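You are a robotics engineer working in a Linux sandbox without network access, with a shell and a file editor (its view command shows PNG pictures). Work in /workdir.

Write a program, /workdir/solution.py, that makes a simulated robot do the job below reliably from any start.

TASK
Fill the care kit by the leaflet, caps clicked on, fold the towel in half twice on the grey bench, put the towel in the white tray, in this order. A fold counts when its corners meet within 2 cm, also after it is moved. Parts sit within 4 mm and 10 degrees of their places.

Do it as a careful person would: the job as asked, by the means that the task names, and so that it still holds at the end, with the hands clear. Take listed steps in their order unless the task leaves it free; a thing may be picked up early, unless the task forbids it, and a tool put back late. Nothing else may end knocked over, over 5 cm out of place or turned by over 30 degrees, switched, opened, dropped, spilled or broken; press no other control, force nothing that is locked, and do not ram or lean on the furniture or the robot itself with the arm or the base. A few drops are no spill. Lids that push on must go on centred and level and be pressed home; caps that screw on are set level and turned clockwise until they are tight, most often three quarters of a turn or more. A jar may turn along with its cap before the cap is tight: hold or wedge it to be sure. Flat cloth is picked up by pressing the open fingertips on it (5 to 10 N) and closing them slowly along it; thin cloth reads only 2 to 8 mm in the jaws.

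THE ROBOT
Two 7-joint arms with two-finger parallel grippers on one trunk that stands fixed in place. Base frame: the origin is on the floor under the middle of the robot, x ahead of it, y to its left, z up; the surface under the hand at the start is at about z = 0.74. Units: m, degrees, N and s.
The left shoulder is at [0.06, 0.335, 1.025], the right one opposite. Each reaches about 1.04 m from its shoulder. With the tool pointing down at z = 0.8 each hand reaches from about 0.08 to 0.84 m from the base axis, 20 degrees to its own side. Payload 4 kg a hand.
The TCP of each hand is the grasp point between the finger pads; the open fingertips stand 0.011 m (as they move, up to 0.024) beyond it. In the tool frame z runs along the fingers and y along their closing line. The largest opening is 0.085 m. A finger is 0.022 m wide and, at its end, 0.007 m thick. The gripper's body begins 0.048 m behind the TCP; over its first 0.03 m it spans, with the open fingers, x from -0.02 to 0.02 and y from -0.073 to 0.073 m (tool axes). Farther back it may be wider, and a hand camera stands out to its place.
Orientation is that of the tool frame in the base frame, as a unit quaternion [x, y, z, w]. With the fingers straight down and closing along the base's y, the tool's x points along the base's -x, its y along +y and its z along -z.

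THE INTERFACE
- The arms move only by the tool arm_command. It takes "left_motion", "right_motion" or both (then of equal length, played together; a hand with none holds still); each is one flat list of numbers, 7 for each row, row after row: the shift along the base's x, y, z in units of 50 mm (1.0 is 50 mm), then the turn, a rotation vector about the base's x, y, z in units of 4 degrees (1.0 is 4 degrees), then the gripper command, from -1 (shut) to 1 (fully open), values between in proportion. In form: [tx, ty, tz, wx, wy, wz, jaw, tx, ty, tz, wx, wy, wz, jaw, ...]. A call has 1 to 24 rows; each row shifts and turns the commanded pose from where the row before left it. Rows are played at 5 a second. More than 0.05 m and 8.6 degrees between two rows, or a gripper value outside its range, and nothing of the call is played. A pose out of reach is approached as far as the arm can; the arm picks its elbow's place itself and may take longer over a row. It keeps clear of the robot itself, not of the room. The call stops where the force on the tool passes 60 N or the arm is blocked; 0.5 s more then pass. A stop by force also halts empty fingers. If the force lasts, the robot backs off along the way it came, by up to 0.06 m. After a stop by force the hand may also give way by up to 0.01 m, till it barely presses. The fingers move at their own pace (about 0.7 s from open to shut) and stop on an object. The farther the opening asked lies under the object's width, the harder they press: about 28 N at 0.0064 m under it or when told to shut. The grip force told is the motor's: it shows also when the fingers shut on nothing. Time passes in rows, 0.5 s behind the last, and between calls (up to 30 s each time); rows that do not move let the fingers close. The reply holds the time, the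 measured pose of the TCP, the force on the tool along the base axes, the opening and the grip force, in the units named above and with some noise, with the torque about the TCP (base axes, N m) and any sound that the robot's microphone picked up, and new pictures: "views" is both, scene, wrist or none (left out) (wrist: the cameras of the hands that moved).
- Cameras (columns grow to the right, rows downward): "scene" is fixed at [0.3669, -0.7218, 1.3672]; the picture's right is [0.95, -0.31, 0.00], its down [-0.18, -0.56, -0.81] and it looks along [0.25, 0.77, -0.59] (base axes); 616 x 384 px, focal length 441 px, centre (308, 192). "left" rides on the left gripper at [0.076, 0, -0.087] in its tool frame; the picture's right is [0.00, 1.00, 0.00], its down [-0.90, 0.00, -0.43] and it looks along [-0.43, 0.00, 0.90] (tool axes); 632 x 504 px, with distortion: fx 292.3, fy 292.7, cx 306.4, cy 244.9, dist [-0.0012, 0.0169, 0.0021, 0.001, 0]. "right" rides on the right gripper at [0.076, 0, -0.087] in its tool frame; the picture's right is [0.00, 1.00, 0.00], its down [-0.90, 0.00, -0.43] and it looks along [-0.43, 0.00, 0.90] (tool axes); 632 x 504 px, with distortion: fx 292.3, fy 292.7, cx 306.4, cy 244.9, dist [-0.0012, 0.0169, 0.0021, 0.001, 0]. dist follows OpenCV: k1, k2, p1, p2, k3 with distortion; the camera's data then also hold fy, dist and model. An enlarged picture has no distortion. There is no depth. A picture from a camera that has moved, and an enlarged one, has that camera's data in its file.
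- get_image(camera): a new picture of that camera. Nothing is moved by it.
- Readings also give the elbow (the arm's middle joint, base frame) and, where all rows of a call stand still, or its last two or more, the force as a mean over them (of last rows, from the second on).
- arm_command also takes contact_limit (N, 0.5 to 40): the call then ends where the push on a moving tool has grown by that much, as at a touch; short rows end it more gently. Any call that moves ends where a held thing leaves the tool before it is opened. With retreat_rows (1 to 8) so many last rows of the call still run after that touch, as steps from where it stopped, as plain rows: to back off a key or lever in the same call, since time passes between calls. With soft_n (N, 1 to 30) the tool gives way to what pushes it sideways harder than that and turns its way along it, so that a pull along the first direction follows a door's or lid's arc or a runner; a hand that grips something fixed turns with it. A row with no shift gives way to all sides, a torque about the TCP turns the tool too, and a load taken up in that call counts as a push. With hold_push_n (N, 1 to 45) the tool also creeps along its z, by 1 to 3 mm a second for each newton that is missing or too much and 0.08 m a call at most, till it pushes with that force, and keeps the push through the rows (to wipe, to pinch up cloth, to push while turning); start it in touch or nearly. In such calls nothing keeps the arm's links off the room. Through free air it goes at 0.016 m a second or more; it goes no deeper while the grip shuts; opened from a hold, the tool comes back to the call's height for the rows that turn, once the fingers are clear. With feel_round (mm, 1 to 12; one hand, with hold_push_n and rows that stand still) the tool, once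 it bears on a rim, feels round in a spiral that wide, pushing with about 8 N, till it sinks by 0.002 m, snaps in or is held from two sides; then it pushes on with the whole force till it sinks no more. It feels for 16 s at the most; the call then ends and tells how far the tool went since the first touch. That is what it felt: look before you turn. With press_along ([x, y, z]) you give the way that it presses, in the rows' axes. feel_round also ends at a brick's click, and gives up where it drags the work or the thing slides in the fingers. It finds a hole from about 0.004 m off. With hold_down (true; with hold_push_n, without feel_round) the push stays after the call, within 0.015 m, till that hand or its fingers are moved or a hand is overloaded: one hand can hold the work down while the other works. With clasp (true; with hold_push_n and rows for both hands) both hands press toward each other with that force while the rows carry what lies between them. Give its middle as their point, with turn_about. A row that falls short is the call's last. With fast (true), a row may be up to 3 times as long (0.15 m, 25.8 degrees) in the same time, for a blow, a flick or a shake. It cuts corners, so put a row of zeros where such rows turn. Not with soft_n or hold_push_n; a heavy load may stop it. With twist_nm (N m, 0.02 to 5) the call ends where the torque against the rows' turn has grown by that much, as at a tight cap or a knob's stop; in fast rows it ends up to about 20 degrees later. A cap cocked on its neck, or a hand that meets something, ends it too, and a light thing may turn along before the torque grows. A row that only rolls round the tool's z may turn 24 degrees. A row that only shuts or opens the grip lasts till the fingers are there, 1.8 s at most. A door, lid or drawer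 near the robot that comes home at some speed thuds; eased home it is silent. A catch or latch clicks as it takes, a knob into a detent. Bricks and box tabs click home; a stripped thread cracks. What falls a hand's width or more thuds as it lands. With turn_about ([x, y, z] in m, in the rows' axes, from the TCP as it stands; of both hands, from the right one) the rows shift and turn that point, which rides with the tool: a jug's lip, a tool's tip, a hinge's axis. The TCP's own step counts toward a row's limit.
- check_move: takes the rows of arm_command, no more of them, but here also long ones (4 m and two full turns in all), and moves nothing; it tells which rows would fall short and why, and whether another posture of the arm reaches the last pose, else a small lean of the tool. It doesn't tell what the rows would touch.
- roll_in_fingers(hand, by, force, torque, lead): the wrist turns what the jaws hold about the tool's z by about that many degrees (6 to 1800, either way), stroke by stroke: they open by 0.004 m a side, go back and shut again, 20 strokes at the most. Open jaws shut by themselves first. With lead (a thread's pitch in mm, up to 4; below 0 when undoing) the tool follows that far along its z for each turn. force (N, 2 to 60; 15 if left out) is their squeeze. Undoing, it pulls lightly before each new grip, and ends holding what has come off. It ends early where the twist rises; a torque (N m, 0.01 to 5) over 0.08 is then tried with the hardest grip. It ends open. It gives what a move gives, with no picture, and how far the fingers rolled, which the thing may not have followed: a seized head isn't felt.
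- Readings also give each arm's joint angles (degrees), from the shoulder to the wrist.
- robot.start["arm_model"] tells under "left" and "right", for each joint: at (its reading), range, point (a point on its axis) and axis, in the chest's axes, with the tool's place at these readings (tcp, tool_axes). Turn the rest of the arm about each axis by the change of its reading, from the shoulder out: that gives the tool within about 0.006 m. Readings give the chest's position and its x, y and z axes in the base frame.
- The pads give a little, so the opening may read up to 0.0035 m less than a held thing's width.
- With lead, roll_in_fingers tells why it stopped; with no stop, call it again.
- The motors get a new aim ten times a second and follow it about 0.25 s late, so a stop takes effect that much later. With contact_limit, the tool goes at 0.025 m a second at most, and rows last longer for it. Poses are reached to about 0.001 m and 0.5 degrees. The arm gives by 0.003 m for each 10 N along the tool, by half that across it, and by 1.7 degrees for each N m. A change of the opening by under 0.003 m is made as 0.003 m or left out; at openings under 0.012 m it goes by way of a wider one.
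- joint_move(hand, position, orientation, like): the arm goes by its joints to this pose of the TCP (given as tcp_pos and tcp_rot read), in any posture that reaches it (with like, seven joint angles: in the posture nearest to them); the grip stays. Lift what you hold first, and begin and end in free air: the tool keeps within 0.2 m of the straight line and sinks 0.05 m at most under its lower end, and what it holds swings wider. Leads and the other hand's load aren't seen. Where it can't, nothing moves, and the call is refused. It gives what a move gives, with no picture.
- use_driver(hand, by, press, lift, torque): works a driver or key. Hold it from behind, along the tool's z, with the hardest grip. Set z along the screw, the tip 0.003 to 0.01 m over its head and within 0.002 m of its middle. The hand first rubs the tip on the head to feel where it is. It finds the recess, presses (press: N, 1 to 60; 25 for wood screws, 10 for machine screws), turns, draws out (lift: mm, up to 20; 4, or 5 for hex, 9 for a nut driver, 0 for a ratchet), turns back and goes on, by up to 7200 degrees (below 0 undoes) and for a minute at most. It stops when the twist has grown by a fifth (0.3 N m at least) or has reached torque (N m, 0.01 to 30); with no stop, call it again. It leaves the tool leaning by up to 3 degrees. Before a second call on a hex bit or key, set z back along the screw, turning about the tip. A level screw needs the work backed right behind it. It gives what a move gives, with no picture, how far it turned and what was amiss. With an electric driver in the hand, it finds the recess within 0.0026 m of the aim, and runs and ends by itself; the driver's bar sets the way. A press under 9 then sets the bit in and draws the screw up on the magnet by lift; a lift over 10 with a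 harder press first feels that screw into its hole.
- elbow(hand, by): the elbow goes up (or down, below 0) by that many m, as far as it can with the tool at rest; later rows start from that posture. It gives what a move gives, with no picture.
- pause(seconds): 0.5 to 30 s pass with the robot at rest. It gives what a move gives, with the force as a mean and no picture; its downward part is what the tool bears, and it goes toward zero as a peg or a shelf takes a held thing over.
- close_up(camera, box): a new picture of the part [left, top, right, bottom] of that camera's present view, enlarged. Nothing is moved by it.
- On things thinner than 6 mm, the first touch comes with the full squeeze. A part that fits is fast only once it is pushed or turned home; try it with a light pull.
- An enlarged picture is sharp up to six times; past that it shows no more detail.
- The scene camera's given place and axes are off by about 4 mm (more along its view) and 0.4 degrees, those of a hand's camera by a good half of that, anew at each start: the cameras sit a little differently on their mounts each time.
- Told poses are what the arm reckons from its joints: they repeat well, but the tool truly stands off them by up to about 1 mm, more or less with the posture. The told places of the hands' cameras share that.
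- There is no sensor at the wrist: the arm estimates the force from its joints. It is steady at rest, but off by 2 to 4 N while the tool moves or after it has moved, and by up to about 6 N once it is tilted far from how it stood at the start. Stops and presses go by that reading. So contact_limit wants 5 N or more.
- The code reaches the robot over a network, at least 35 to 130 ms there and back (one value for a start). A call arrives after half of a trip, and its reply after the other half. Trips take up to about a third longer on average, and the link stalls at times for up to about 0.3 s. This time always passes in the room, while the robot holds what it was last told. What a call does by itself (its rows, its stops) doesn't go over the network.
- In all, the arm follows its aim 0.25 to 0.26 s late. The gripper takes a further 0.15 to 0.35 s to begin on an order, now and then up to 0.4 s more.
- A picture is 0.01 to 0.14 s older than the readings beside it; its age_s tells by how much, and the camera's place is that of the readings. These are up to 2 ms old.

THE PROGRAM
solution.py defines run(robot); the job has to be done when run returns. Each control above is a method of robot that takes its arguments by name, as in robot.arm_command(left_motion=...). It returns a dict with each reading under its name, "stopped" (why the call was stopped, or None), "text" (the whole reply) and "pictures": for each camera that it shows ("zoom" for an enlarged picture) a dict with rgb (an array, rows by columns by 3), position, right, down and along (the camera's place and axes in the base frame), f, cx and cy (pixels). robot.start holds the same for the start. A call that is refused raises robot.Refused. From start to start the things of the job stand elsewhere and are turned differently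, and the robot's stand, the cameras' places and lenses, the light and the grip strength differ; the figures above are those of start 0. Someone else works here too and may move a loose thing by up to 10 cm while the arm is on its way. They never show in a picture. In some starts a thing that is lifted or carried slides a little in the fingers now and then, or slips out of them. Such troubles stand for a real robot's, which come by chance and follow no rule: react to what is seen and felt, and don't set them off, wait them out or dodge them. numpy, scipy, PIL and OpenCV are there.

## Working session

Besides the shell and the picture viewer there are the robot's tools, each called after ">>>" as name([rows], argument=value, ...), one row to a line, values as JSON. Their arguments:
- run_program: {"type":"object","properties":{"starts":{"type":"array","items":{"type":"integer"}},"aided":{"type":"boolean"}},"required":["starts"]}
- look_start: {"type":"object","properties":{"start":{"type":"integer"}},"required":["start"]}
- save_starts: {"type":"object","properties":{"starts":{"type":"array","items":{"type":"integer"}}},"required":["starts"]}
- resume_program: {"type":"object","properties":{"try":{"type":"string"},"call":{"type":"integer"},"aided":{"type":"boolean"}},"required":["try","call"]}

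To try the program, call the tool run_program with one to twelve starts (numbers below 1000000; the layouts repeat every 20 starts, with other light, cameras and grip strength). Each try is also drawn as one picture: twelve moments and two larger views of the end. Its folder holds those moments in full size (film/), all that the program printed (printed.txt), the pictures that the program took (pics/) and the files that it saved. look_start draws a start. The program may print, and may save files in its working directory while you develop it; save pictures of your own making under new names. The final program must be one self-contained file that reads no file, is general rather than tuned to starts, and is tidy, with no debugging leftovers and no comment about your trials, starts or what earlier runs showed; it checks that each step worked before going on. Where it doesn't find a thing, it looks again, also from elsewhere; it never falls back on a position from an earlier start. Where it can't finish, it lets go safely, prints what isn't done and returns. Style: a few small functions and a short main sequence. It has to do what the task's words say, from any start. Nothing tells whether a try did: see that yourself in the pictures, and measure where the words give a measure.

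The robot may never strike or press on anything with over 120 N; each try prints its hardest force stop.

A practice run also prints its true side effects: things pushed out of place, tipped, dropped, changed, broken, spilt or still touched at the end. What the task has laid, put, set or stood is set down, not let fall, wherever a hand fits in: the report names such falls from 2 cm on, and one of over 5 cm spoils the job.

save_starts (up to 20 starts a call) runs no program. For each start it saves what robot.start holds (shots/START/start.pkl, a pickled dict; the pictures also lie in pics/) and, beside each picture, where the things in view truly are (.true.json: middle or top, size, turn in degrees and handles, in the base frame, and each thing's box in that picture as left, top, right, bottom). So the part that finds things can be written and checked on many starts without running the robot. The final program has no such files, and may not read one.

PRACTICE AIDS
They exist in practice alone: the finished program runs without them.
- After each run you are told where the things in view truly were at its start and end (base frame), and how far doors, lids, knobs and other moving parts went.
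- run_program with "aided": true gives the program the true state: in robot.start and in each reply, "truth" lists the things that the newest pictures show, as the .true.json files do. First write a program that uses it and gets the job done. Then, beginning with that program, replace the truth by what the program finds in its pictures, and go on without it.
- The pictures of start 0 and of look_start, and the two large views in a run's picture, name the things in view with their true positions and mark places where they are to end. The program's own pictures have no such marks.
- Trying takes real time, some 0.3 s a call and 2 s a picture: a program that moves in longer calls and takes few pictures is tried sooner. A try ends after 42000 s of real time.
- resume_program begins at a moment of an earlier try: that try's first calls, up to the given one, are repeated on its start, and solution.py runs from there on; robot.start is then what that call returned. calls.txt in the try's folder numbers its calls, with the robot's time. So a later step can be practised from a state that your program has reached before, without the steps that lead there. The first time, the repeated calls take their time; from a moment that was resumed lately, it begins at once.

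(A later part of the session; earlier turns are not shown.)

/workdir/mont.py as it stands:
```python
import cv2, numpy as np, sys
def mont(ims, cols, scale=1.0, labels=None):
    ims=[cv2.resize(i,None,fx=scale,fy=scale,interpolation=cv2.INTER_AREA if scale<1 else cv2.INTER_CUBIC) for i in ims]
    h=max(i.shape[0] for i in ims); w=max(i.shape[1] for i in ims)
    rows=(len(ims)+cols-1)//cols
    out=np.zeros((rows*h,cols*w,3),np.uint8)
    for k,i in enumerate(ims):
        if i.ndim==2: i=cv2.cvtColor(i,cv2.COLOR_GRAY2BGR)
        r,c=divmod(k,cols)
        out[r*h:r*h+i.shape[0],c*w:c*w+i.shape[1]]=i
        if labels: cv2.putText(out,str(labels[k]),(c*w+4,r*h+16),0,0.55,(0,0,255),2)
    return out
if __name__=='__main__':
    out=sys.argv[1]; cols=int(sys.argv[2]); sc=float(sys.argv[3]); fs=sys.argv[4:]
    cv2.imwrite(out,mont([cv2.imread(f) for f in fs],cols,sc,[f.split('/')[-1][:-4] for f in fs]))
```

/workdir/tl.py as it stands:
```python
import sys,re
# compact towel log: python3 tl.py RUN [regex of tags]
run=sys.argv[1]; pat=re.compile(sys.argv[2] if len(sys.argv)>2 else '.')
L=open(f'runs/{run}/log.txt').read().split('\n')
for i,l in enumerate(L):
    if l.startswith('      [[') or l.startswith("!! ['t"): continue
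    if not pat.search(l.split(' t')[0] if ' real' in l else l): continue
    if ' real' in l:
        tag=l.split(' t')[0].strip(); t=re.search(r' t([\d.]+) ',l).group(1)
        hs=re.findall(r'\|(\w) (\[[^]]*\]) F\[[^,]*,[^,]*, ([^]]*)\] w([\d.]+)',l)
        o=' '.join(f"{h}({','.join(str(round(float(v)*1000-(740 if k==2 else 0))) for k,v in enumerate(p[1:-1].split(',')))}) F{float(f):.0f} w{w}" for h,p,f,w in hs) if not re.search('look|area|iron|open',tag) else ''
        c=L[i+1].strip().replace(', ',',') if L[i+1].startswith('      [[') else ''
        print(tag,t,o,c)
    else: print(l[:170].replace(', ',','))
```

>>> run_program(starts=[0,1,2,5,6,7,8,10,11,13,18,19], aided=true)

```text
start 0: the program ran to its end; ended at 279 s after 103 calls; force stops 0; side effects: none; picture: runs/041_start0/film.png
truly, at the start (base frame, m): white tray middle [0.571, -0.221, 0.751], turned 165.0 degrees; lens mist bottle middle [0.512, -0.21, 0.781], turned 165.0 degrees; black dust blower middle [0.622, -0.237, 0.79], turned 165.0 degrees; anti-fog dropper middle [0.643, -0.18, 0.774], turned 165.0 degrees; seal grease pot middle [0.585, -0.165, 0.761], turned 165.0 degrees; purple lens brush middle [0.527, -0.15, 0.773], turned 165.0 degrees; yellow swab tube middle [0.563, -0.223, 0.775], turned 165.0 degrees; blue mist cap middle [0.664, -0.128, 0.756], turned 165.0 degrees; green dropper cap middle [0.534, -0.094, 0.754], turned 165.0 degrees; orange grease lid middle [0.618, -0.116, 0.749], turned 165.0 degrees; purple brush cap middle [0.573, -0.104, 0.757], turned 165.0 degrees; towel middle [0.605, 0.154, 0.766], its own corners [[0.695, 0.095, 0.742], [0.683, 0.203, 0.741], [0.529, 0.182, 0.741], [0.552, 0.093, 0.741]], 29% lying open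; grey bench top [0.748, -0.236, 0.74], turned 90.0 degrees; white tray top [0.585, -0.168, 0.744], turned 165.0 degrees; care kit leaflet middle [0.873, -0.117, 0.873], turned -89.0 degrees
truly, at the end (base frame, m): white tray middle [0.571, -0.221, 0.751], turned 165.0 degrees; lens mist bottle middle [0.512, -0.21, 0.781], turned 165.0 degrees; black dust blower middle [0.622, -0.237, 0.79], turned 165.0 degrees; anti-fog dropper middle [0.643, -0.18, 0.774], turned 165.0 degrees; seal grease pot middle [0.585, -0.165, 0.761], turned 165.0 degrees; purple lens brush middle [0.527, -0.15, 0.773], turned 165.0 degrees; yellow swab tube middle [0.563, -0.223, 0.775], turned 165.0 degrees; blue mist cap middle [0.664, -0.128, 0.756], turned 165.0 degrees; green dropper cap middle [0.534, -0.094, 0.754], turned 165.0 degrees; orange grease lid middle [0.618, -0.116, 0.749], turned 165.0 degrees; purple brush cap middle [0.573, -0.104, 0.757], turned 165.0 degrees; towel middle [0.54, 0.205, 0.742], its own corners [[0.407, 0.039, 0.743], [0.38, 0.335, 0.741], [0.663, 0.365, 0.754], [0.646, 0.078, 0.743]], 93% lying open; grey bench top [0.748, -0.236, 0.74], turned 90.0 degrees; care kit leaflet middle [0.873, -0.117, 0.873], turned -89.0 degrees

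start 1: the program ran to its end; ended at 242 s after 103 calls; force stops 0; side effects: none; picture: runs/041_start1/film.png
truly, at the start (base frame, m): white tray middle [0.536, -0.372, 0.751], turned 1.0 degrees; lens mist bottle middle [0.596, -0.367, 0.781], turned 1.0 degrees; black dust blower middle [0.482, -0.37, 0.79], turned 1.0 degrees; anti-fog dropper middle [0.477, -0.431, 0.774], turned 1.0 degrees; seal grease pot middle [0.537, -0.43, 0.761], turned 1.0 degrees; purple lens brush middle [0.597, -0.429, 0.773], turned 1.0 degrees; yellow swab tube middle [0.543, -0.368, 0.775], turned 1.0 degrees; blue mist cap middle [0.471, -0.487, 0.756], turned 0.0 degrees; green dropper cap middle [0.605, -0.485, 0.754], turned 0.0 degrees; orange grease lid middle [0.518, -0.486, 0.749], turned 0.0 degrees; purple brush cap middle [0.565, -0.486, 0.757], turned 0.0 degrees; towel middle [0.494, 0.056, 0.768], its own corners [[0.596, 0.022, 0.742], [0.56, 0.118, 0.741], [0.413, 0.06, 0.742], [0.461, -0.016, 0.741]], 29% lying open; grey bench top [0.648, -0.286, 0.74], turned 90.0 degrees; white tray top [0.536, -0.427, 0.744], turned 1.0 degrees; care kit leaflet middle [0.771, -0.203, 0.873], turned -91.0 degrees
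truly, at the end (base frame, m): white tray middle [0.536, -0.372, 0.751], turned 1.0 degrees; lens mist bottle middle [0.596, -0.367, 0.781], turned 1.0 degrees; black dust blower middle [0.482, -0.37, 0.79], turned 1.0 degrees; anti-fog dropper middle [0.477, -0.431, 0.774], turned 1.0 degrees; seal grease pot middle [0.537, -0.43, 0.761], turned 1.0 degrees; purple lens brush middle [0.597, -0.429, 0.773], turned 1.0 degrees; yellow swab tube middle [0.543, -0.368, 0.775], turned 1.0 degrees; blue mist cap middle [0.471, -0.487, 0.756], turned 0.0 degrees; green dropper cap middle [0.605, -0.485, 0.754], turned 0.0 degrees; orange grease lid middle [0.518, -0.486, 0.749], turned 0.0 degrees; purple brush cap middle [0.565, -0.486, 0.757], turned 0.0 degrees; towel middle [0.485, 0.157, 0.742], its own corners [[0.347, -0.005, 0.744], [0.336, 0.29, 0.741], [0.571, 0.309, 0.744], [0.588, 0.032, 0.743]], 90% lying open; grey bench top [0.648, -0.286, 0.74], turned 90.0 degrees; white tray top [0.536, -0.427, 0.744], turned 1.0 degrees; care kit leaflet middle [0.771, -0.203, 0.873], turned -91.0 degrees

start 2: the program ran to its end; ended at 286 s after 110 calls; force stops 0; side effects: none; picture: runs/041_start2/film.png
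truly, at the start (base frame, m): white tray middle [0.555, -0.325, 0.751], turned 172.0 degrees; lens mist bottle middle [0.495, -0.321, 0.781], turned 172.0 degrees; black dust blower middle [0.608, -0.335, 0.79], turned 172.0 degrees; anti-fog dropper middle [0.622, -0.276, 0.774], turned 172.0 degrees; seal grease pot middle [0.563, -0.268, 0.761], turned 172.0 degrees; purple lens brush middle [0.503, -0.26, 0.773], turned 172.0 degrees; yellow swab tube middle [0.547, -0.328, 0.775], turned 172.0 degrees; blue mist cap middle [0.635, -0.221, 0.756], turned 172.0 degrees; green dropper cap middle [0.503, -0.203, 0.754], turned 172.0 degrees; orange grease lid middle [0.589, -0.215, 0.749], turned 172.0 degrees; purple brush cap middle [0.542, -0.209, 0.757], turned 172.0 degrees; towel middle [0.534, 0.06, 0.769], its own corners [[0.62, -0.006, 0.744], [0.615, 0.103, 0.741], [0.46, 0.092, 0.742], [0.479, 0.002, 0.741]], 28% lying open; grey bench top [0.698, -0.336, 0.74], turned 90.0 degrees; white tray top [0.562, -0.271, 0.744], turned 172.0 degrees; care kit leaflet middle [0.823, -0.236, 0.873], turned -90.0 degrees
truly, at the end (base frame, m): white tray middle [0.555, -0.325, 0.751], turned 172.0 degrees; lens mist bottle middle [0.495, -0.321, 0.781], turned 172.0 degrees; black dust blower middle [0.608, -0.335, 0.79], turned 172.0 degrees; anti-fog dropper middle [0.622, -0.276, 0.774], turned 172.0 degrees; seal grease pot middle [0.563, -0.268, 0.761], turned 172.0 degrees; purple lens brush middle [0.503, -0.26, 0.773], turned 172.0 degrees; yellow swab tube middle [0.547, -0.328, 0.775], turned 172.0 degrees; blue mist cap middle [0.635, -0.221, 0.756], turned 172.0 degrees; green dropper cap middle [0.503, -0.203, 0.754], turned 172.0 degrees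; orange grease lid middle [0.589, -0.215, 0.749], turned 172.0 degrees; purple brush cap middle [0.542, -0.209, 0.757], turned 172.0 degrees; towel middle [0.521, 0.125, 0.743], its own corners [[0.386, 0.282, 0.754], [0.587, 0.251, 0.754], [0.638, -0.029, 0.758], [0.373, 0.003, 0.754]], 87% lying open; grey bench top [0.698, -0.336, 0.74], turned 90.0 degrees; white tray top [0.562, -0.271, 0.744], turned 172.0 degrees; care kit leaflet middle [0.823, -0.236, 0.873], turned -90.0 degrees

start 5: the program ran to its end; ended at 235 s after 94 calls; force stops 0; side effects: none; picture: runs/041_start5/film.png
truly, at the start (base frame, m): white tray middle [0.418, -0.404, 0.751], turned 83.0 degrees; lens mist bottle middle [0.421, -0.344, 0.781], turned 83.0 degrees; black dust blower middle [0.41, -0.458, 0.79], turned 83.0 degrees; anti-fog dropper middle [0.469, -0.471, 0.774], turned 83.0 degrees; seal grease pot middle [0.476, -0.411, 0.761], turned 83.0 degrees; purple lens brush middle [0.483, -0.352, 0.773], turned 83.0 degrees; yellow swab tube middle [0.415, -0.397, 0.775], turned 83.0 degrees; blue mist cap middle [0.524, -0.483, 0.756], turned 83.0 degrees; green dropper cap middle [0.54, -0.35, 0.754], turned 83.0 degrees; orange grease lid middle [0.529, -0.437, 0.749], turned 83.0 degrees; purple brush cap middle [0.535, -0.39, 0.757], turned 83.0 degrees; towel middle [0.478, 0.033, 0.767], its own corners [[0.577, -0.004, 0.742], [0.542, 0.095, 0.741], [0.397, 0.036, 0.742], [0.442, -0.038, 0.741]], 28% lying open; grey bench top [0.598, -0.336, 0.74], turned 90.0 degrees; white tray top [0.473, -0.411, 0.744], turned 83.0 degrees; care kit leaflet middle [0.724, -0.221, 0.873], turned -96.0 degrees
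truly, at the end (base frame, m): white tray middle [0.418, -0.404, 0.751], turned 83.0 degrees; lens mist bottle middle [0.421, -0.344, 0.781], turned 83.0 degrees; black dust blower middle [0.41, -0.458, 0.79], turned 83.0 degrees; anti-fog dropper middle [0.469, -0.471, 0.774], turned 83.0 degrees; seal grease pot middle [0.476, -0.411, 0.761], turned 83.0 degrees; purple lens brush middle [0.483, -0.352, 0.773], turned 83.0 degrees; yellow swab tube middle [0.415, -0.397, 0.775], turned 83.0 degrees; blue mist cap middle [0.524, -0.483, 0.756], turned 83.0 degrees; green dropper cap middle [0.54, -0.35, 0.754], turned 83.0 degrees; orange grease lid middle [0.529, -0.437, 0.749], turned 83.0 degrees; purple brush cap middle [0.535, -0.39, 0.757], turned 83.0 degrees; towel middle [0.482, 0.151, 0.745], its own corners [[0.562, -0.013, 0.751], [0.34, 0.02, 0.741], [0.361, 0.308, 0.747], [0.589, 0.278, 0.75]], 82% lying open; grey bench top [0.598, -0.336, 0.74], turned 90.0 degrees; white tray top [0.473, -0.411, 0.744], turned 83.0 degrees; care kit leaflet middle [0.724, -0.221, 0.873], turned -96.0 degrees

start 6: the program ran to its end; ended at 216 s after 95 calls; force stops 0; side effects: none; picture: runs/041_start6/film.png
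truly, at the start (base frame, m): white tray middle [0.565, -0.218, 0.751], turned -14.0 degrees; lens mist bottle middle [0.624, -0.229, 0.781], turned -14.0 degrees; black dust blower middle [0.513, -0.203, 0.79], turned -14.0 degrees; anti-fog dropper middle [0.493, -0.259, 0.774], turned -14.0 degrees; seal grease pot middle [0.551, -0.274, 0.761], turned -14.0 degrees; purple lens brush middle [0.609, -0.289, 0.773], turned -14.0 degrees; yellow swab tube middle [0.573, -0.216, 0.775], turned -14.0 degrees; blue mist cap middle [0.473, -0.312, 0.756], turned -14.0 degrees; green dropper cap middle [0.603, -0.345, 0.754], turned -14.0 degrees; orange grease lid middle [0.519, -0.324, 0.749], turned -14.0 degrees; purple brush cap middle [0.564, -0.335, 0.757], turned -14.0 degrees; towel middle [0.511, 0.222, 0.769], its own corners [[0.609, 0.171, 0.744], [0.582, 0.27, 0.741], [0.433, 0.236, 0.742], [0.469, 0.169, 0.741]], 29% lying open; grey bench top [0.748, -0.186, 0.74], turned 90.0 degrees; white tray top [0.552, -0.271, 0.744], turned -14.0 degrees
truly, at the end (base frame, m): white tray middle [0.565, -0.218, 0.751], turned -14.0 degrees; lens mist bottle middle [0.624, -0.229, 0.781], turned -14.0 degrees; black dust blower middle [0.513, -0.203, 0.79], turned -14.0 degrees; anti-fog dropper middle [0.493, -0.259, 0.774], turned -14.0 degrees; seal grease pot middle [0.551, -0.274, 0.761], turned -14.0 degrees; purple lens brush middle [0.609, -0.289, 0.773], turned -14.0 degrees; yellow swab tube middle [0.573, -0.216, 0.775], turned -14.0 degrees; blue mist cap middle [0.473, -0.312, 0.756], turned -14.0 degrees; green dropper cap middle [0.603, -0.345, 0.754], turned -14.0 degrees; orange grease lid middle [0.519, -0.324, 0.749], turned -14.0 degrees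; purple brush cap middle [0.564, -0.335, 0.757], turned -14.0 degrees; towel middle [0.529, 0.286, 0.745], its own corners [[0.661, 0.13, 0.754], [0.672, 0.383, 0.741], [0.407, 0.323, 0.741], [0.374, 0.167, 0.741]], 76% lying open; care kit leaflet middle [0.868, -0.064, 0.873], turned -91.0 degrees

start 7: the program ran to its end; ended at 532 s after 200 calls; force stops 0; side effects: none; picture: runs/041_start7/film.png
truly, at the start (base frame, m): white tray middle [0.628, -0.425, 0.751], turned 75.0 degrees; lens mist bottle middle [0.639, -0.366, 0.781], turned 75.0 degrees; black dust blower middle [0.613, -0.477, 0.79], turned 75.0 degrees; anti-fog dropper middle [0.669, -0.497, 0.774], turned 75.0 degrees; seal grease pot middle [0.684, -0.439, 0.761], turned 75.0 degrees; purple lens brush middle [0.699, -0.381, 0.773], turned 75.0 degrees; yellow swab tube middle [0.626, -0.417, 0.775], turned 75.0 degrees; blue mist cap middle [0.722, -0.517, 0.756], turned 75.0 degrees; green dropper cap middle [0.756, -0.388, 0.754], turned 75.0 degrees; orange grease lid middle [0.734, -0.472, 0.749], turned 75.0 degrees; purple brush cap middle [0.746, -0.426, 0.757], turned 75.0 degrees; towel middle [0.546, 0.017, 0.77], its own corners [[0.637, -0.041, 0.745], [0.622, 0.064, 0.741], [0.468, 0.04, 0.742], [0.494, -0.046, 0.741]], 28% lying open; grey bench top [0.798, -0.386, 0.74], turned 90.0 degrees; white tray top [0.681, -0.439, 0.744], turned 75.0 degrees
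truly, at the end (base frame, m): white tray middle [0.628, -0.425, 0.751], turned 75.0 degrees; lens mist bottle middle [0.639, -0.366, 0.781], turned 75.0 degrees; seal grease pot middle [0.684, -0.439, 0.761], turned 75.0 degrees; purple lens brush middle [0.699, -0.381, 0.773], turned 75.0 degrees; yellow swab tube middle [0.626, -0.417, 0.775], turned 75.0 degrees; blue mist cap middle [0.722, -0.517, 0.756], turned 75.0 degrees; green dropper cap middle [0.756, -0.388, 0.754], turned 75.0 degrees; orange grease lid middle [0.734, -0.472, 0.749], turned 75.0 degrees; purple brush cap middle [0.746, -0.426, 0.757], turned 75.0 degrees; towel middle [0.594, 0.055, 0.743], its own corners [[0.716, 0.134, 0.768], [0.456, 0.143, 0.741], [0.453, -0.084, 0.741], [0.728, -0.066, 0.757]], 78% lying open; grey bench top [0.798, -0.386, 0.74], turned 90.0 degrees; care kit leaflet middle [0.918, -0.25, 0.873], turned -90.0 degrees

start 8: the program ran to its end; ended at 266 s after 102 calls; force stops 0; side effects: none; picture: runs/041_start8/film.png
truly, at the start (base frame, m): white tray middle [0.346, -0.428, 0.751], turned -10.0 degrees; lens mist bottle middle [0.406, -0.434, 0.781], turned -10.0 degrees; black dust blower middle [0.293, -0.417, 0.79], turned -10.0 degrees; anti-fog dropper middle [0.277, -0.475, 0.774], turned -10.0 degrees; seal grease pot middle [0.336, -0.485, 0.761], turned -10.0 degrees; purple lens brush middle [0.395, -0.495, 0.773], turned -10.0 degrees; yellow swab tube middle [0.353, -0.425, 0.775], turned -10.0 degrees; blue mist cap middle [0.261, -0.529, 0.756], turned -10.0 degrees; green dropper cap middle [0.393, -0.552, 0.754], turned -10.0 degrees; orange grease lid middle [0.308, -0.537, 0.749], turned -10.0 degrees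; purple brush cap middle [0.354, -0.545, 0.757], turned -10.0 degrees; towel middle [0.402, 0.022, 0.769], its own corners [[0.505, -0.005, 0.744], [0.477, 0.084, 0.741], [0.321, 0.021, 0.742], [0.375, -0.054, 0.741]], 29% lying open; grey bench top [0.598, -0.336, 0.74], turned 90.0 degrees; white tray top [0.336, -0.482, 0.744], turned -10.0 degrees; care kit leaflet middle [0.722, -0.206, 0.873], turned -85.0 degrees
truly, at the end (base frame, m): white tray middle [0.346, -0.428, 0.751], turned -10.0 degrees; lens mist bottle middle [0.406, -0.434, 0.781], turned -10.0 degrees; black dust blower middle [0.293, -0.417, 0.79], turned -10.0 degrees; anti-fog dropper middle [0.277, -0.475, 0.774], turned -10.0 degrees; seal grease pot middle [0.336, -0.485, 0.761], turned -10.0 degrees; purple lens brush middle [0.395, -0.495, 0.773], turned -10.0 degrees; yellow swab tube middle [0.353, -0.425, 0.775], turned -10.0 degrees; blue mist cap middle [0.261, -0.529, 0.756], turned -10.0 degrees; green dropper cap middle [0.393, -0.552, 0.754], turned -10.0 degrees; orange grease lid middle [0.308, -0.537, 0.749], turned -10.0 degrees; purple brush cap middle [0.354, -0.545, 0.757], turned -10.0 degrees; towel middle [0.443, 0.131, 0.742], its own corners [[0.569, -0.04, 0.755], [0.287, 0.006, 0.741], [0.315, 0.291, 0.741], [0.573, 0.254, 0.749]], 97% lying open; grey bench top [0.598, -0.336, 0.74], turned 90.0 degrees; white tray top [0.336, -0.482, 0.744], turned -10.0 degrees; care kit leaflet middle [0.722, -0.206, 0.873], turned -85.0 degrees

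start 10: the program ran to its end; ended at 417 s after 156 calls; force stops 0; side effects: none; picture: runs/041_start10/film.png
truly, at the start (base frame, m): white tray middle [0.36, -0.478, 0.751], turned 17.0 degrees; lens mist bottle middle [0.416, -0.457, 0.781], turned 17.0 degrees; black dust blower middle [0.308, -0.492, 0.79], turned 17.0 degrees; anti-fog dropper middle [0.32, -0.551, 0.774], turned 17.0 degrees; seal grease pot middle [0.377, -0.533, 0.761], turned 17.0 degrees; purple lens brush middle [0.434, -0.516, 0.773], turned 17.0 degrees; yellow swab tube middle [0.366, -0.472, 0.775], turned 17.0 degrees; blue mist cap middle [0.33, -0.606, 0.756], turned 17.0 degrees; green dropper cap middle [0.458, -0.567, 0.754], turned 17.0 degrees; orange grease lid middle [0.375, -0.593, 0.749], turned 17.0 degrees; purple brush cap middle [0.42, -0.579, 0.757], turned 17.0 degrees; towel middle [0.396, -0.045, 0.769], its own corners [[0.502, -0.066, 0.744], [0.443, 0.029, 0.741], [0.315, -0.055, 0.741], [0.375, -0.122, 0.741]], 28% lying open; grey bench top [0.598, -0.386, 0.74], turned 90.0 degrees; white tray top [0.376, -0.531, 0.744], turned 17.0 degrees; teal t-shirt middle [0.607, -0.906, 0.772], its own corners (two of the hem, then the upper outer ends) [[0.593, -0.821, 0.742], [0.611, -0.898, 0.741], [0.509, -0.954, 0.741], [0.681, -0.849, 0.741]], the middle of its top edge [0.579, -0.996, 0.742], 21% lying open; care kit leaflet middle [0.721, -0.254, 0.873], turned -98.0 degrees
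truly, at the end (base frame, m): white tray middle [0.36, -0.478, 0.751], turned 17.0 degrees; lens mist bottle middle [0.416, -0.457, 0.781], turned 17.0 degrees; black dust blower middle [0.308, -0.492, 0.79], turned 17.0 degrees; anti-fog dropper middle [0.32, -0.551, 0.774], turned 17.0 degrees; seal grease pot middle [0.377, -0.533, 0.761], turned 17.0 degrees; purple lens brush middle [0.434, -0.516, 0.773], turned 17.0 degrees; yellow swab tube middle [0.366, -0.472, 0.775], turned 17.0 degrees; blue mist cap middle [0.33, -0.606, 0.756], turned 17.0 degrees; green dropper cap middle [0.458, -0.567, 0.754], turned 17.0 degrees; orange grease lid middle [0.375, -0.593, 0.749], turned 17.0 degrees; purple brush cap middle [0.42, -0.579, 0.757], turned 17.0 degrees; towel middle [0.439, 0.002, 0.749], its own corners [[0.31, 0.141, 0.742], [0.486, 0.094, 0.749], [0.486, -0.062, 0.766], [0.366, -0.129, 0.748]], 51% lying open; grey bench top [0.598, -0.386, 0.74], turned 90.0 degrees; white tray top [0.376, -0.531, 0.744], turned 17.0 degrees; care kit leaflet middle [0.721, -0.254, 0.873], turned -98.0 degrees

start 11: the program ran to its end; ended at 391 s after 152 calls; force stops 0; side effects: none; picture: runs/041_start11/film.png
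truly, at the start (base frame, m): white tray middle [0.417, -0.382, 0.751], turned 165.0 degrees; lens mist bottle middle [0.358, -0.371, 0.781], turned 165.0 degrees; black dust blower middle [0.469, -0.398, 0.79], turned 165.0 degrees; anti-fog dropper middle [0.49, -0.342, 0.774], turned 165.0 degrees; seal grease pot middle [0.432, -0.326, 0.761], turned 165.0 degrees; purple lens brush middle [0.374, -0.311, 0.773], turned 165.0 degrees; yellow swab tube middle [0.409, -0.384, 0.775], turned 165.0 degrees; blue mist cap middle [0.51, -0.289, 0.756], turned 165.0 degrees; green dropper cap middle [0.381, -0.255, 0.754], turned 165.0 degrees; orange grease lid middle [0.465, -0.277, 0.749], turned 165.0 degrees; purple brush cap middle [0.419, -0.265, 0.757], turned 165.0 degrees; towel middle [0.366, 0.024, 0.766], its own corners [[0.445, -0.044, 0.741], [0.458, 0.054, 0.741], [0.29, 0.058, 0.741], [0.308, -0.03, 0.741]], 28% lying open; grey bench top [0.598, -0.386, 0.74], turned 90.0 degrees; white tray top [0.431, -0.329, 0.744], turned 165.0 degrees; care kit leaflet middle [0.726, -0.322, 0.873], turned -86.0 degrees; teal t-shirt middle [0.607, -0.906, 0.772], its own corners (two of the hem, then the upper outer ends) [[0.593, -0.821, 0.742], [0.611, -0.898, 0.741], [0.509, -0.954, 0.741], [0.681, -0.849, 0.741]], the middle of its top edge [0.579, -0.996, 0.742], 21% lying open
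truly, at the end (base frame, m): white tray middle [0.417, -0.382, 0.751], turned 165.0 degrees; anti-fog dropper middle [0.49, -0.342, 0.774], turned 165.0 degrees; seal grease pot middle [0.432, -0.326, 0.761], turned 165.0 degrees; purple lens brush middle [0.374, -0.311, 0.773], turned 165.0 degrees; blue mist cap middle [0.51, -0.289, 0.756], turned 165.0 degrees; green dropper cap middle [0.381, -0.255, 0.754], turned 165.0 degrees; orange grease lid middle [0.465, -0.277, 0.749], turned 165.0 degrees; purple brush cap middle [0.419, -0.265, 0.757], turned 165.0 degrees; towel middle [0.424, 0.034, 0.743], its own corners [[0.27, -0.115, 0.752], [0.281, 0.176, 0.741], [0.568, 0.171, 0.747], [0.547, -0.092, 0.759]], 94% lying open; grey bench top [0.598, -0.386, 0.74], turned 90.0 degrees; care kit leaflet middle [0.726, -0.322, 0.873], turned -86.0 degrees

start 13: the program ran to its end; ended at 518 s after 203 calls; force stops 0; side effects: none; picture: runs/041_start13/film.png
truly, at the start (base frame, m): white tray middle [0.503, -0.4, 0.751], turned -90.0 degrees; lens mist bottle middle [0.507, -0.46, 0.781], turned -90.0 degrees; black dust blower middle [0.505, -0.346, 0.79], turned -90.0 degrees; anti-fog dropper middle [0.445, -0.34, 0.774], turned -90.0 degrees; seal grease pot middle [0.445, -0.4, 0.761], turned -90.0 degrees; purple lens brush middle [0.445, -0.46, 0.773], turned -90.0 degrees; yellow swab tube middle [0.507, -0.407, 0.775], turned -90.0 degrees; blue mist cap middle [0.389, -0.334, 0.756], turned -90.0 degrees; green dropper cap middle [0.389, -0.468, 0.754], turned -90.0 degrees; orange grease lid middle [0.389, -0.381, 0.749], turned -90.0 degrees; purple brush cap middle [0.389, -0.428, 0.757], turned -90.0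 degrees; towel middle [0.531, 0.025, 0.768], its own corners [[0.625, -0.023, 0.744], [0.596, 0.074, 0.741], [0.448, 0.035, 0.741], [0.487, -0.046, 0.741]], 29% lying open; grey bench top [0.698, -0.336, 0.74], turned 90.0 degrees; white tray top [0.448, -0.4, 0.744], turned -90.0 degrees
truly, at the end (base frame, m): white tray middle [0.503, -0.4, 0.751], turned -90.0 degrees; anti-fog dropper middle [0.445, -0.34, 0.774], turned -90.0 degrees; blue mist cap middle [0.389, -0.334, 0.756], turned -90.0 degrees; orange grease lid middle [0.389, -0.381, 0.749], turned -90.0 degrees; purple brush cap middle [0.389, -0.428, 0.757], turned -90.0 degrees; towel middle [0.519, 0.14, 0.742], its own corners [[0.399, 0.321, 0.742], [0.358, 0.036, 0.748], [0.638, -0.028, 0.745], [0.674, 0.259, 0.741]], 98% lying open; grey bench top [0.698, -0.336, 0.74], turned 90.0 degrees; care kit leaflet middle [0.825, -0.217, 0.873], turned -85.0 degrees

start 18: the program ran to its end; ended at 559 s after 213 calls; force stops 0; side effects: none; picture: runs/041_start18/film.png
truly, at the start (base frame, m): white tray middle [0.531, -0.253, 0.751], turned -8.0 degrees; lens mist bottle middle [0.591, -0.258, 0.781], turned -8.0 degrees; black dust blower middle [0.478, -0.243, 0.79], turned -8.0 degrees; anti-fog dropper middle [0.463, -0.301, 0.774], turned -8.0 degrees; seal grease pot middle [0.523, -0.31, 0.761], turned -8.0 degrees; purple lens brush middle [0.582, -0.319, 0.773], turned -8.0 degrees; yellow swab tube middle [0.539, -0.25, 0.775], turned -8.0 degrees; blue mist cap middle [0.449, -0.356, 0.756], turned -8.0 degrees; green dropper cap middle [0.582, -0.376, 0.754], turned -8.0 degrees; orange grease lid middle [0.495, -0.363, 0.749], turned -8.0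 degrees; purple brush cap middle [0.542, -0.37, 0.757], turned -8.0 degrees; towel middle [0.437, 0.196, 0.77], its own corners [[0.532, 0.142, 0.745], [0.509, 0.238, 0.741], [0.358, 0.21, 0.742], [0.391, 0.128, 0.741]], 29% lying open; grey bench top [0.648, -0.186, 0.74], turned 90.0 degrees; white tray top [0.523, -0.307, 0.744], turned -8.0 degrees; care kit leaflet middle [0.773, -0.064, 0.873], turned -88.0 degrees; teal t-shirt middle [0.658, -0.706, 0.772], its own corners (two of the hem, then the upper outer ends) [[0.643, -0.62, 0.742], [0.661, -0.697, 0.741], [0.559, -0.754, 0.741], [0.732, -0.649, 0.741]], the middle of its top edge [0.63, -0.796, 0.742], 21% lying open
truly, at the end (base frame, m): white tray middle [0.531, -0.253, 0.751], turned -8.0 degrees; lens mist bottle middle [0.591, -0.258, 0.781], turned -8.0 degrees; black dust blower middle [0.478, -0.243, 0.79], turned -8.0 degrees; anti-fog dropper middle [0.463, -0.301, 0.774], turned -8.0 degrees; seal grease pot middle [0.523, -0.31, 0.761], turned -8.0 degrees; purple lens brush middle [0.582, -0.319, 0.773], turned -8.0 degrees; yellow swab tube middle [0.539, -0.25, 0.775], turned -8.0 degrees; blue mist cap middle [0.449, -0.356, 0.756], turned -8.0 degrees; green dropper cap middle [0.582, -0.376, 0.754], turned -8.0 degrees; orange grease lid middle [0.495, -0.363, 0.749], turned -8.0 degrees; purple brush cap middle [0.542, -0.37, 0.757], turned -8.0 degrees; towel middle [0.518, 0.266, 0.746], its own corners [[0.406, 0.427, 0.746], [0.584, 0.391, 0.743], [0.559, 0.125, 0.746], [0.404, 0.217, 0.741]], 59% lying open; grey bench top [0.648, -0.186, 0.74], turned 90.0 degrees; white tray top [0.523, -0.307, 0.744], turned -8.0 degrees; care kit leaflet middle [0.773, -0.064, 0.873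], turned -88.0 degrees

start 19: the program ran to its end; ended at 358 s after 148 calls; force stops 0; side effects: none; picture: runs/041_start19/film.png
truly, at the start (base frame, m): white tray middle [0.488, -0.366, 0.751], turned -21.0 degrees; lens mist bottle middle [0.545, -0.384, 0.781], turned -21.0 degrees; black dust blower middle [0.438, -0.345, 0.79], turned -21.0 degrees; anti-fog dropper middle [0.411, -0.399, 0.774], turned -21.0 degrees; seal grease pot middle [0.467, -0.42, 0.761], turned -21.0 degrees; purple lens brush middle [0.523, -0.442, 0.773], turned -21.0 degrees; yellow swab tube middle [0.496, -0.365, 0.775], turned -21.0 degrees; blue mist cap middle [0.386, -0.449, 0.756], turned -21.0 degrees; green dropper cap middle [0.511, -0.497, 0.754], turned -21.0 degrees; orange grease lid middle [0.43, -0.466, 0.749], turned -21.0 degrees; purple brush cap middle [0.473, -0.482, 0.757], turned -21.0 degrees; towel middle [0.466, 0.15, 0.767], its own corners [[0.542, 0.08, 0.746], [0.562, 0.176, 0.741], [0.393, 0.19, 0.741], [0.406, 0.098, 0.741]], 29% lying open; grey bench top [0.648, -0.286, 0.74], turned 90.0 degrees; white tray top [0.468, -0.417, 0.744], turned -21.0 degrees; teal t-shirt middle [0.657, -0.806, 0.772], its own corners (two of the hem, then the upper outer ends) [[0.643, -0.721, 0.742], [0.661, -0.798, 0.741], [0.559, -0.854, 0.741], [0.731, -0.749, 0.741]], the middle of its top edge [0.629, -0.896, 0.742], 21% lying open
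truly, at the end (base frame, m): white tray middle [0.488, -0.366, 0.751], turned -21.0 degrees; seal grease pot middle [0.467, -0.42, 0.761], turned -21.0 degrees; purple lens brush middle [0.523, -0.442, 0.773], turned -21.0 degrees; blue mist cap middle [0.386, -0.449, 0.756], turned -21.0 degrees; green dropper cap middle [0.511, -0.497, 0.754], turned -21.0 degrees; orange grease lid middle [0.43, -0.466, 0.749], turned -21.0 degrees; purple brush cap middle [0.473, -0.482, 0.757], turned -21.0 degrees; towel middle [0.494, 0.171, 0.745], its own corners [[0.594, 0.037, 0.754], [0.545, 0.172, 0.746], [0.389, 0.122, 0.741], [0.341, 0.099, 0.741]], 53% lying open; care kit leaflet middle [0.77, -0.181, 0.873], turned -95.0 degrees
```

```bash
cd /workdir; for s in 0 1 2 5; do echo "== $s"; python3 tl.py 041_start$s 'CYCLE|look|span|regrip|tails|SPOILT|FAILED|REFUSED|FOLD|END|!!|corner|shut' | cut -c1-210; done
```

```text
== 0
CYCLE 0 (0.012,0.018,0.006) 1.15
look area 0.0241 6.8  [[695,95,2],[683,203,1],[529,182,1],[552,93,1]] 0.29 0.833
   corner right [([727.0,108.0],102,0.59)]
shut 18.5 l(660,210,27) F9 w4.8 r(685,88,24) F6 w4.8 [[682,100,3],[678,195,1],[529,182,1],[550,91,1]] 0.26 0.813
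span 0.179
look area 0.0661 45.1  [[638,72,1],[661,209,1],[389,297,1],[437,10,1]] 0.76 0.781
   corner left [([386.0,300.0],90,0.98)]
   corner right [([440.0,8.0],84,0.89)]
shut 55.0 l(429,289,25) F11 w6.7 r(476,34,26) F7 w3.5 [[650,69,1],[660,212,1],[424,302,2],[466,16,1]] 0.71 0.768
span 0.267
regrip12 80.2 l(645,355,28) F0 w0.6 r(646,86,28) F-0 w2.6 [[395,52,6],[374,343,1],[645,368,4],[632,78,3]] 0.92 0.759
look area 0.0798 87.8  [[396,52,6],[374,343,1],[654,369,15],[630,77,3]] 0.92 0.76
   corner left [([369.0,344.0],86,0.94)]
   corner right [([397.0,52.0],81,0.75)]
shut 98.0 l(411,330,26) F12 w6.4 r(438,74,26) F7 w2.6 [[439,62,0],[407,346,7],[649,370,15],[623,77,3]] 0.85 0.76
span 0.266
regrip12 123.5 l(645,354,30) F2 w1.6 r(646,88,30) F-2 w2.6 [[646,86,32],[645,363,27],[377,343,1],[415,48,1]] 0.9 0.772
regrip18 133.8 l(645,354,30) F2 w1.6 r(655,88,31) F2 w1.9 [[655,93,49],[645,363,27],[382,337,1],[425,43,1]] 0.93 0.789
   corner left [([384.0,337.0],97,0.86)]
   corner right []
look area 0.0857 147.4  [[713,81,4],[671,370,11],[383,336,1],[425,43,1]] 1.0 0.752
   corner left [([381.0,336.0],97,0.83)]
   corner right [([428.0,42.0],89,0.98)]
shut 157.5 l(422,323,26) F12 w7.0 r(464,68,26) F6 w4.5 [[708,77,4],[669,369,11],[417,342,5],[455,49,1]] 0.9 0.758
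span 0.262
regrip12 178.5 l(645,353,29) F1 w0.3 r(646,90,29) F-0 w2.6 [[396,48,3],[373,344,1],[645,371,5],[633,79,3]] 0.92 0.757
look area 0.0796 186.0  [[396,48,3],[373,344,1],[655,372,15],[629,78,3]] 0.92 0.758
   corner left [([371.0,342.0],86,0.89)]
   corner right [([400.0,48.0],82,0.84)]
shut 196.1 l(412,330,25) F12 w6.4 r(440,71,26) F9 w7.7 [[435,54,1],[409,347,2],[651,375,15],[627,80,3]] 0.83 0.759
span 0.269
regrip12 218.7 l(646,356,29) F0 w2.6 r(646,86,28) F-2 w0.0 [[614,74,5],[646,367,5],[374,362,1],[395,63,1]] 0.91 0.759
look area 0.0794 226.5  [[610,76,8],[655,369,14],[375,362,1],[395,63,1]] 0.93 0.756
   corner left [([373.0,362.0],90,0.97)]
   corner right [([398.0,62.0],88,0.96)]
shut 237.7 l(413,347,25) F12 w6.7 r(437,85,27) F11 w8.3 [[677,75,4],[656,370,16],[409,364,1],[433,70,1]] 0.89 0.757
span 0.269
regrip12 263.1 l(646,357,30) F2 w1.9 r(645,87,29) F-1 w2.9 [[393,47,3],[376,345,1],[646,364,22],[645,81,3]] 0.91 0.765
regrip18 269.1 l(646,357,30) F1 w1.9 r(654,86,29) F-1 w2.9 [[404,41,3],[379,338,1],[646,363,22],[654,82,2]] 0.91 0.765
regrip6 275.0 l(646,357,30) F1 w1.9 r(658,86,28) F-0 w2.9 [[407,39,3],[380,335,1],[646,363,22],[657,81,3]] 0.91 0.765
FAILED the towel could not be spread out
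== 1
CYCLE 0 (0.012,0.018,0.006) 1.4
look area 0.0231 7.6  [[596,22,2],[560,118,1],[413,60,2],[461,-16,1]] 0.29 0.838
   corner right [([629.0,37.0],87,0.61)]
shut 18.7 l(528,119,28) F8 w3.6 r(589,16,28) F6 w2.7 [[591,30,1],[555,106,1],[413,59,2],[460,-18,1]] 0.26 0.82
span 0.175
look area 0.0704 44.5  [[578,49,5],[563,211,1],[322,274,3],[364,-15,1]] 0.83 0.764
   corner left [([323.0,273.0],91,0.98)]
   corner right [([366.0,-19.0],84,0.88)]
shut 54.4 l(364,261,26) F10 w8.0 r(403,6,26) F10 w2.4 [[579,49,7],[563,211,1],[358,279,2],[391,-7,1]] 0.75 0.763
!! stopped in row 4 (left hand): the held thing left the tool; the commanded pose is now the measured one {'left': [0.367,0.258,0.804,278.015,0.0,0.0,0.0],'right':
SPOILT stopped in row 4 (left hand): the held thing left the tool; the commanded pose is now the measured one
look area 0.0709 63.5  [[579,49,7],[564,211,1],[325,272,1],[368,-17,1]] 0.84 0.762
   corner left [([326.0,268.0],99,0.78)]
   corner right [([371.0,-21.0],83,0.75)]
shut 73.9 l(368,256,25) F13 w2.7 r(406,4,26) F10 w2.7 [[579,48,8],[564,210,1],[365,275,12],[403,-3,0]] 0.74 0.767
span 0.258
regrip12 95.2 l(586,299,30) F2 w2.4 r(587,41,30) F1 w1.5 [[333,17,2],[326,303,1],[585,317,2],[586,31,7]] 0.9 0.755
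regrip18 101.6 l(595,299,29) F-0 w2.4 r(587,41,30) F1 w1.5 [[333,17,2],[328,303,1],[594,314,4],[586,31,7]] 0.92 0.757
regrip6 107.9 l(598,299,30) F0 w2.4 r(587,41,30) F1 w1.5 [[333,18,2],[331,305,1],[597,313,3],[586,31,7]] 0.92 0.756
look area 0.0775 115.3  [[333,18,2],[331,305,1],[581,313,3],[574,26,14]] 0.91 0.754
   corner left [([331.0,303.0],95,0.88)]
   corner right [([332.0,20.0],85,0.92)]
shut 124.4 l(372,286,26) F11 w2.0 r(372,40,26) F7 w4.1 [[371,26,6],[371,296,13],[576,312,3],[565,25,14]] 0.79 0.768
span 0.248
look area 0.0761 146.0  [[571,22,8],[577,303,4],[326,322,1],[329,27,4]] 0.9 0.758
   corner left [([328.0,321.0],93,0.96)]
   corner right [([329.0,25.0],86,0.9)]
shut 155.0 l(366,302,26) F13 w6.5 r(368,46,26) F7 w2.7 [[561,20,9],[570,305,4],[363,320,1],[367,36,2]] 0.79 0.759
span 0.26
regrip12 176.4 l(586,302,29) F-0 w2.7 r(586,40,30) F-1 w1.5 [[330,20,5],[339,314,1],[585,313,7],[585,35,3]] 0.88 0.762
regrip18 182.5 l(595,302,30) F2 w2.4 r(586,40,30) F-1 w1.5 [[330,20,5],[339,313,1],[594,317,7],[585,35,3]] 0.89 0.761
regrip6 188.3 l(599,302,29) F1 w2.4 r(586,40,30) F-0 w1.5 [[332,15,5],[330,308,1],[598,318,3],[585,35,3]] 0.91 0.757
look area 0.0778 194.2  [[332,15,5],[330,308,1],[584,318,10],[576,34,6]] 0.91 0.758
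   corner left [([601.0,317.0],87,0.95)]
   corner right [([601.0,21.0],85,0.86)]
shut 204.9 l(562,299,26) F8 w2.4 r(564,41,26) F7 w3.2 [[338,16,5],[339,309,1],[561,303,16],[562,48,2]] 0.81 0.768
span 0.264
regrip12 226.8 l(586,304,29) F0 w2.0 r(587,39,29) F-0 w2.7 [[347,-4,4],[336,292,1],[585,307,3],[585,39,3]] 0.87 0.758
regrip18 232.7 l(586,304,29) F0 w2.0 r(596,39,29) F-1 w2.7 [[347,-4,4],[336,292,1],[585,307,3],[595,36,3]] 0.88 0.758
regrip6 238.5 l(586,304,29) F-0 w2.0 r(600,40,29) F-1 w2.7 [[347,-5,4],[336,290,1],[585,307,3],[599,35,4]] 0.89 0.758
FAILED the towel could not be spread out
== 2
CYCLE 0 (0.012,0.018,0.006) 1.7
look area 0.0223 7.8  [[620,-6,4],[615,103,1],[460,92,2],[479,2,1]] 0.28 0.84
   corner right [([652.0,3.0],84,0.52)]
shut 17.8 l(591,111,26) F10 w7.7 r(608,-1,26) F5 w8.3 [[610,-4,12],[603,104,3],[460,93,2],[477,2,1]] 0.26 0.809
span 0.186
look area 0.0689 43.6  [[617,-1,14],[620,185,1],[361,248,3],[381,-42,1]] 0.82 0.767
   corner left [([363.0,252.0],90,0.99)]
   corner right [([380.0,-41.0],84,0.85)]
shut 53.5 l(403,238,26) F10 w5.6 r(418,-18,26) F7 w7.1 [[617,-1,14],[620,185,1],[394,252,0],[417,-37,2]] 0.74 0.767
span 0.261
regrip12 79.0 l(620,252,30) F1 w2.7 r(619,-9,32) F3 w2.0 [[352,8,8],[399,291,1],[620,261,24],[619,-26,27]] 0.84 0.77
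regrip18 84.9 l(628,252,30) F0 w2.7 r(619,-9,32) F2 w2.0 [[354,14,8],[409,295,1],[629,262,20],[619,-26,27]] 0.86 0.768
regrip6 90.6 l(632,252,30) F1 w2.7 r(619,-9,32) F2 w2.0 [[355,17,8],[414,297,1],[632,260,16],[619,-26,27]] 0.87 0.768
look area 0.0759 97.7  [[355,17,8],[414,297,1],[639,259,17],[643,-33,10]] 0.9 0.765
   corner left [([414.0,299.0],84,0.79)]
   corner right [([356.0,14.0],76,0.58)]
shut 106.3 l(454,276,25) F14 w7.1 r(401,22,26) F3 w2.4 [[387,12,1],[453,286,15],[640,258,17],[634,-37,11]] 0.83 0.766
span 0.265
regrip12 127.2 l(620,255,29) F-0 w2.4 r(618,-12,29) F-1 w2.4 [[603,-27,5],[620,268,14],[365,271,1],[370,-27,1]] 0.9 0.769
regrip18 132.9 l(630,255,29) F-0 w2.4 r(628,-12,30) F-1 w2.7 [[627,-21,13],[629,266,11],[374,272,1],[378,-26,1]] 0.9 0.766
regrip6 138.8 l(632,255,29) F0 w10.0 r(631,-12,30) F-1 w2.7 [[631,-19,17],[629,264,4],[379,272,1],[382,-26,1]] 0.91 0.76
look area 0.0764 145.0  [[620,-26,15],[628,266,4],[379,272,1],[382,-26,1]] 0.91 0.759
   corner left [([380.0,274.0],90,0.96)]
   corner right [([382.0,-23.0],85,0.92)]
shut 156.2 l(422,255,25) F14 w9.2 r(419,-3,25) F9 w7.7 [[614,-27,15],[627,265,4],[418,272,2],[418,-23,2]] 0.82 0.759
span 0.271
regrip12 182.3 l(619,258,30) F3 w2.7 r(618,-15,29) F-2 w2.0 [[356,-7,13],[374,287,1],[619,269,14],[618,-13,3]] 0.9 0.758
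regrip18 188.2 l(629,258,30) F1 w6.0 r(618,-15,30) F-1 w2.0 [[361,21,13],[412,312,1],[629,268,15],[618,-12,4]] 0.86 0.76
regrip6 194.1 l(632,258,30) F3 w2.7 r(618,-15,30) F-2 w2.0 [[368,56,13],[464,324,-19],[632,268,16],[618,-12,4]] 0.8 0.759
look area 0.0854 201.2  [[367,55,13],[463,326,-17],[655,270,20],[626,-15,11]] 0.87 0.767
   corner left [([364.0,56.0],78,0.67)]
   corner right [([632.0,-20.0],86,0.96)]
shut 211.4 l(396,87,25) F10 w2.7 r(628,23,25) F6 w6.8 [[397,88,21],[440,320,0],[666,264,20],[630,20,6]] 0.77 0.767
span 0.239
look area 0.0724 234.2  [[610,235,24],[374,190,19],[429,-88,8],[617,-5,9]] 0.86 0.764
   corner left [([373.0,187.0],104,0.41)]
   corner right [([428.0,-83.0],96,0.87)]
shut 244.2 l(418,179,25) F12 w2.7 r(466,-58,26) F9 w8.8 [[610,234,24],[399,191,14],[467,-80,1],[613,-6,9]] 0.77 0.764
span 0.25
regrip12 265.7 l(619,243,29) F2 w2.4 r(620,-8,30) F-1 w2.4 [[372,281,12],[603,255,17],[619,-28,8],[364,1,14]] 0.87 0.762
regrip18 276.0 l(628,243,29) F1 w2.4 r(629,-8,30) F0 w2.4 [[383,284,13],[611,255,16],[627,-25,23],[367,5,14]] 0.89 0.763
regrip6 282.4 l(632,243,29) F2 w2.0 r(633,-8,31) F2 w2.4 [[386,282,13],[614,255,15],[631,-25,24],[373,3,14]] 0.88 0.764
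FAILED the towel could not be spread out
== 5
CYCLE 0 (0.018,0.006,0.012) 1.15
look area 0.0230 7.8  [[577,-4,2],[542,95,1],[397,36,2],[442,-38,1]] 0.28 0.836
   corner right [([606.0,12.0],92,0.64)]
shut 18.2 l(514,98,26) F9 w3.3 r(567,-8,29) F9 w6.3 [[565,-6,13],[524,78,1],[397,36,2],[441,-40,1]] 0.26 0.817
!! stopped in row 21 (right hand): the held thing left the tool; the commanded pose is now the measured one {'left': [0.282,0.212,1.064,90.0,-0.0,-0.592,0.0],'righ
span 0.212
SPOILT the towel is not in the fingers
look area 0.0187 40.8  [[347,131,1],[352,189,26],[305,244,1],[357,187,2]] 0.22 0.787
   corner left [([244.0,269.0],83,0.81)]
   corner right [([412.0,241.0],92,0.7)]
shut 50.4 l(261,229,27) F17 w4.5 r(392,207,27) F4 w5.1 [[339,128,3],[353,184,24],[299,237,1],[359,184,1]] 0.18 0.787
span 0.215
look area 0.0309 85.9  [[451,41,8],[434,195,1],[504,162,1],[487,20,1]] 0.36 0.779
   corner left [([414.0,204.0],109,0.36)]
shut 95.7 l(456,189,26) F10 w2.7 r(440,23,28) F8 w5.1 [[453,46,1],[454,207,7],[508,162,1],[490,20,2]] 0.31 0.779
span 0.174
look area 0.0644 119.3  [[525,25,6],[543,186,26],[281,189,3],[318,-31,5]] 0.75 0.772
   corner left [([558.0,181.0],105,0.03)]
   corner right [([282.0,189.0],89,0.92)]
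shut 129.1 l(535,150,26) F12 w4.8 r(303,153,26) F7 w5.7 [[525,27,7],[547,153,19],[286,156,5],[316,-25,6]] 0.63 0.772
span 0.235
look area 0.0614 152.2  [[315,169,1],[519,239,34],[520,-17,8],[281,15,1]] 0.72 0.774
   corner left [([282.0,14.0],84,0.88)]
   corner right [([547.0,-19.0],88,0.95)]
shut 162.8 l(305,48,25) F15 w2.7 r(536,22,26) F9 w8.7 [[314,168,1],[524,236,34],[541,25,29],[291,50,3]] 0.63 0.774
span 0.236
look area 0.0728 187.3  [[260,235,1],[298,2,1],[574,-3,2],[543,244,16]] 0.84 0.762
   corner left [([547.0,243.0],86,0.93)]
   corner right [([262.0,234.0],78,0.67)]
shut 197.0 l(533,200,25) F9 w2.4 r(281,199,26) F8 w6.9 [[262,202,1],[300,5,1],[573,2,1],[557,201,8]] 0.76 0.763
span 0.258
regrip18 219.8 l(540,250,30) F3 w3.3 r(539,-8,29) F2 w2.4 [[540,-22,2],[315,-2,1],[319,290,6],[538,265,27]] 0.82 0.768
regrip6 225.7 l(543,251,30) F1 w3.9 r(542,-9,29) F1 w2.4 [[544,-21,4],[334,-2,1],[337,291,6],[544,262,31]] 0.79 0.771
regrip12 231.4 l(548,250,30) F5 w3.3 r(548,-9,29) F-1 w2.1 [[548,-15,4],[340,20,1],[367,312,4],[549,258,33]] 0.76 0.773
FAILED the towel could not be spread out
```

```bash
cd /workdir && python3 t9.py 041 6 0 0 1 2 5 6 8
```

```text
(no output)
```

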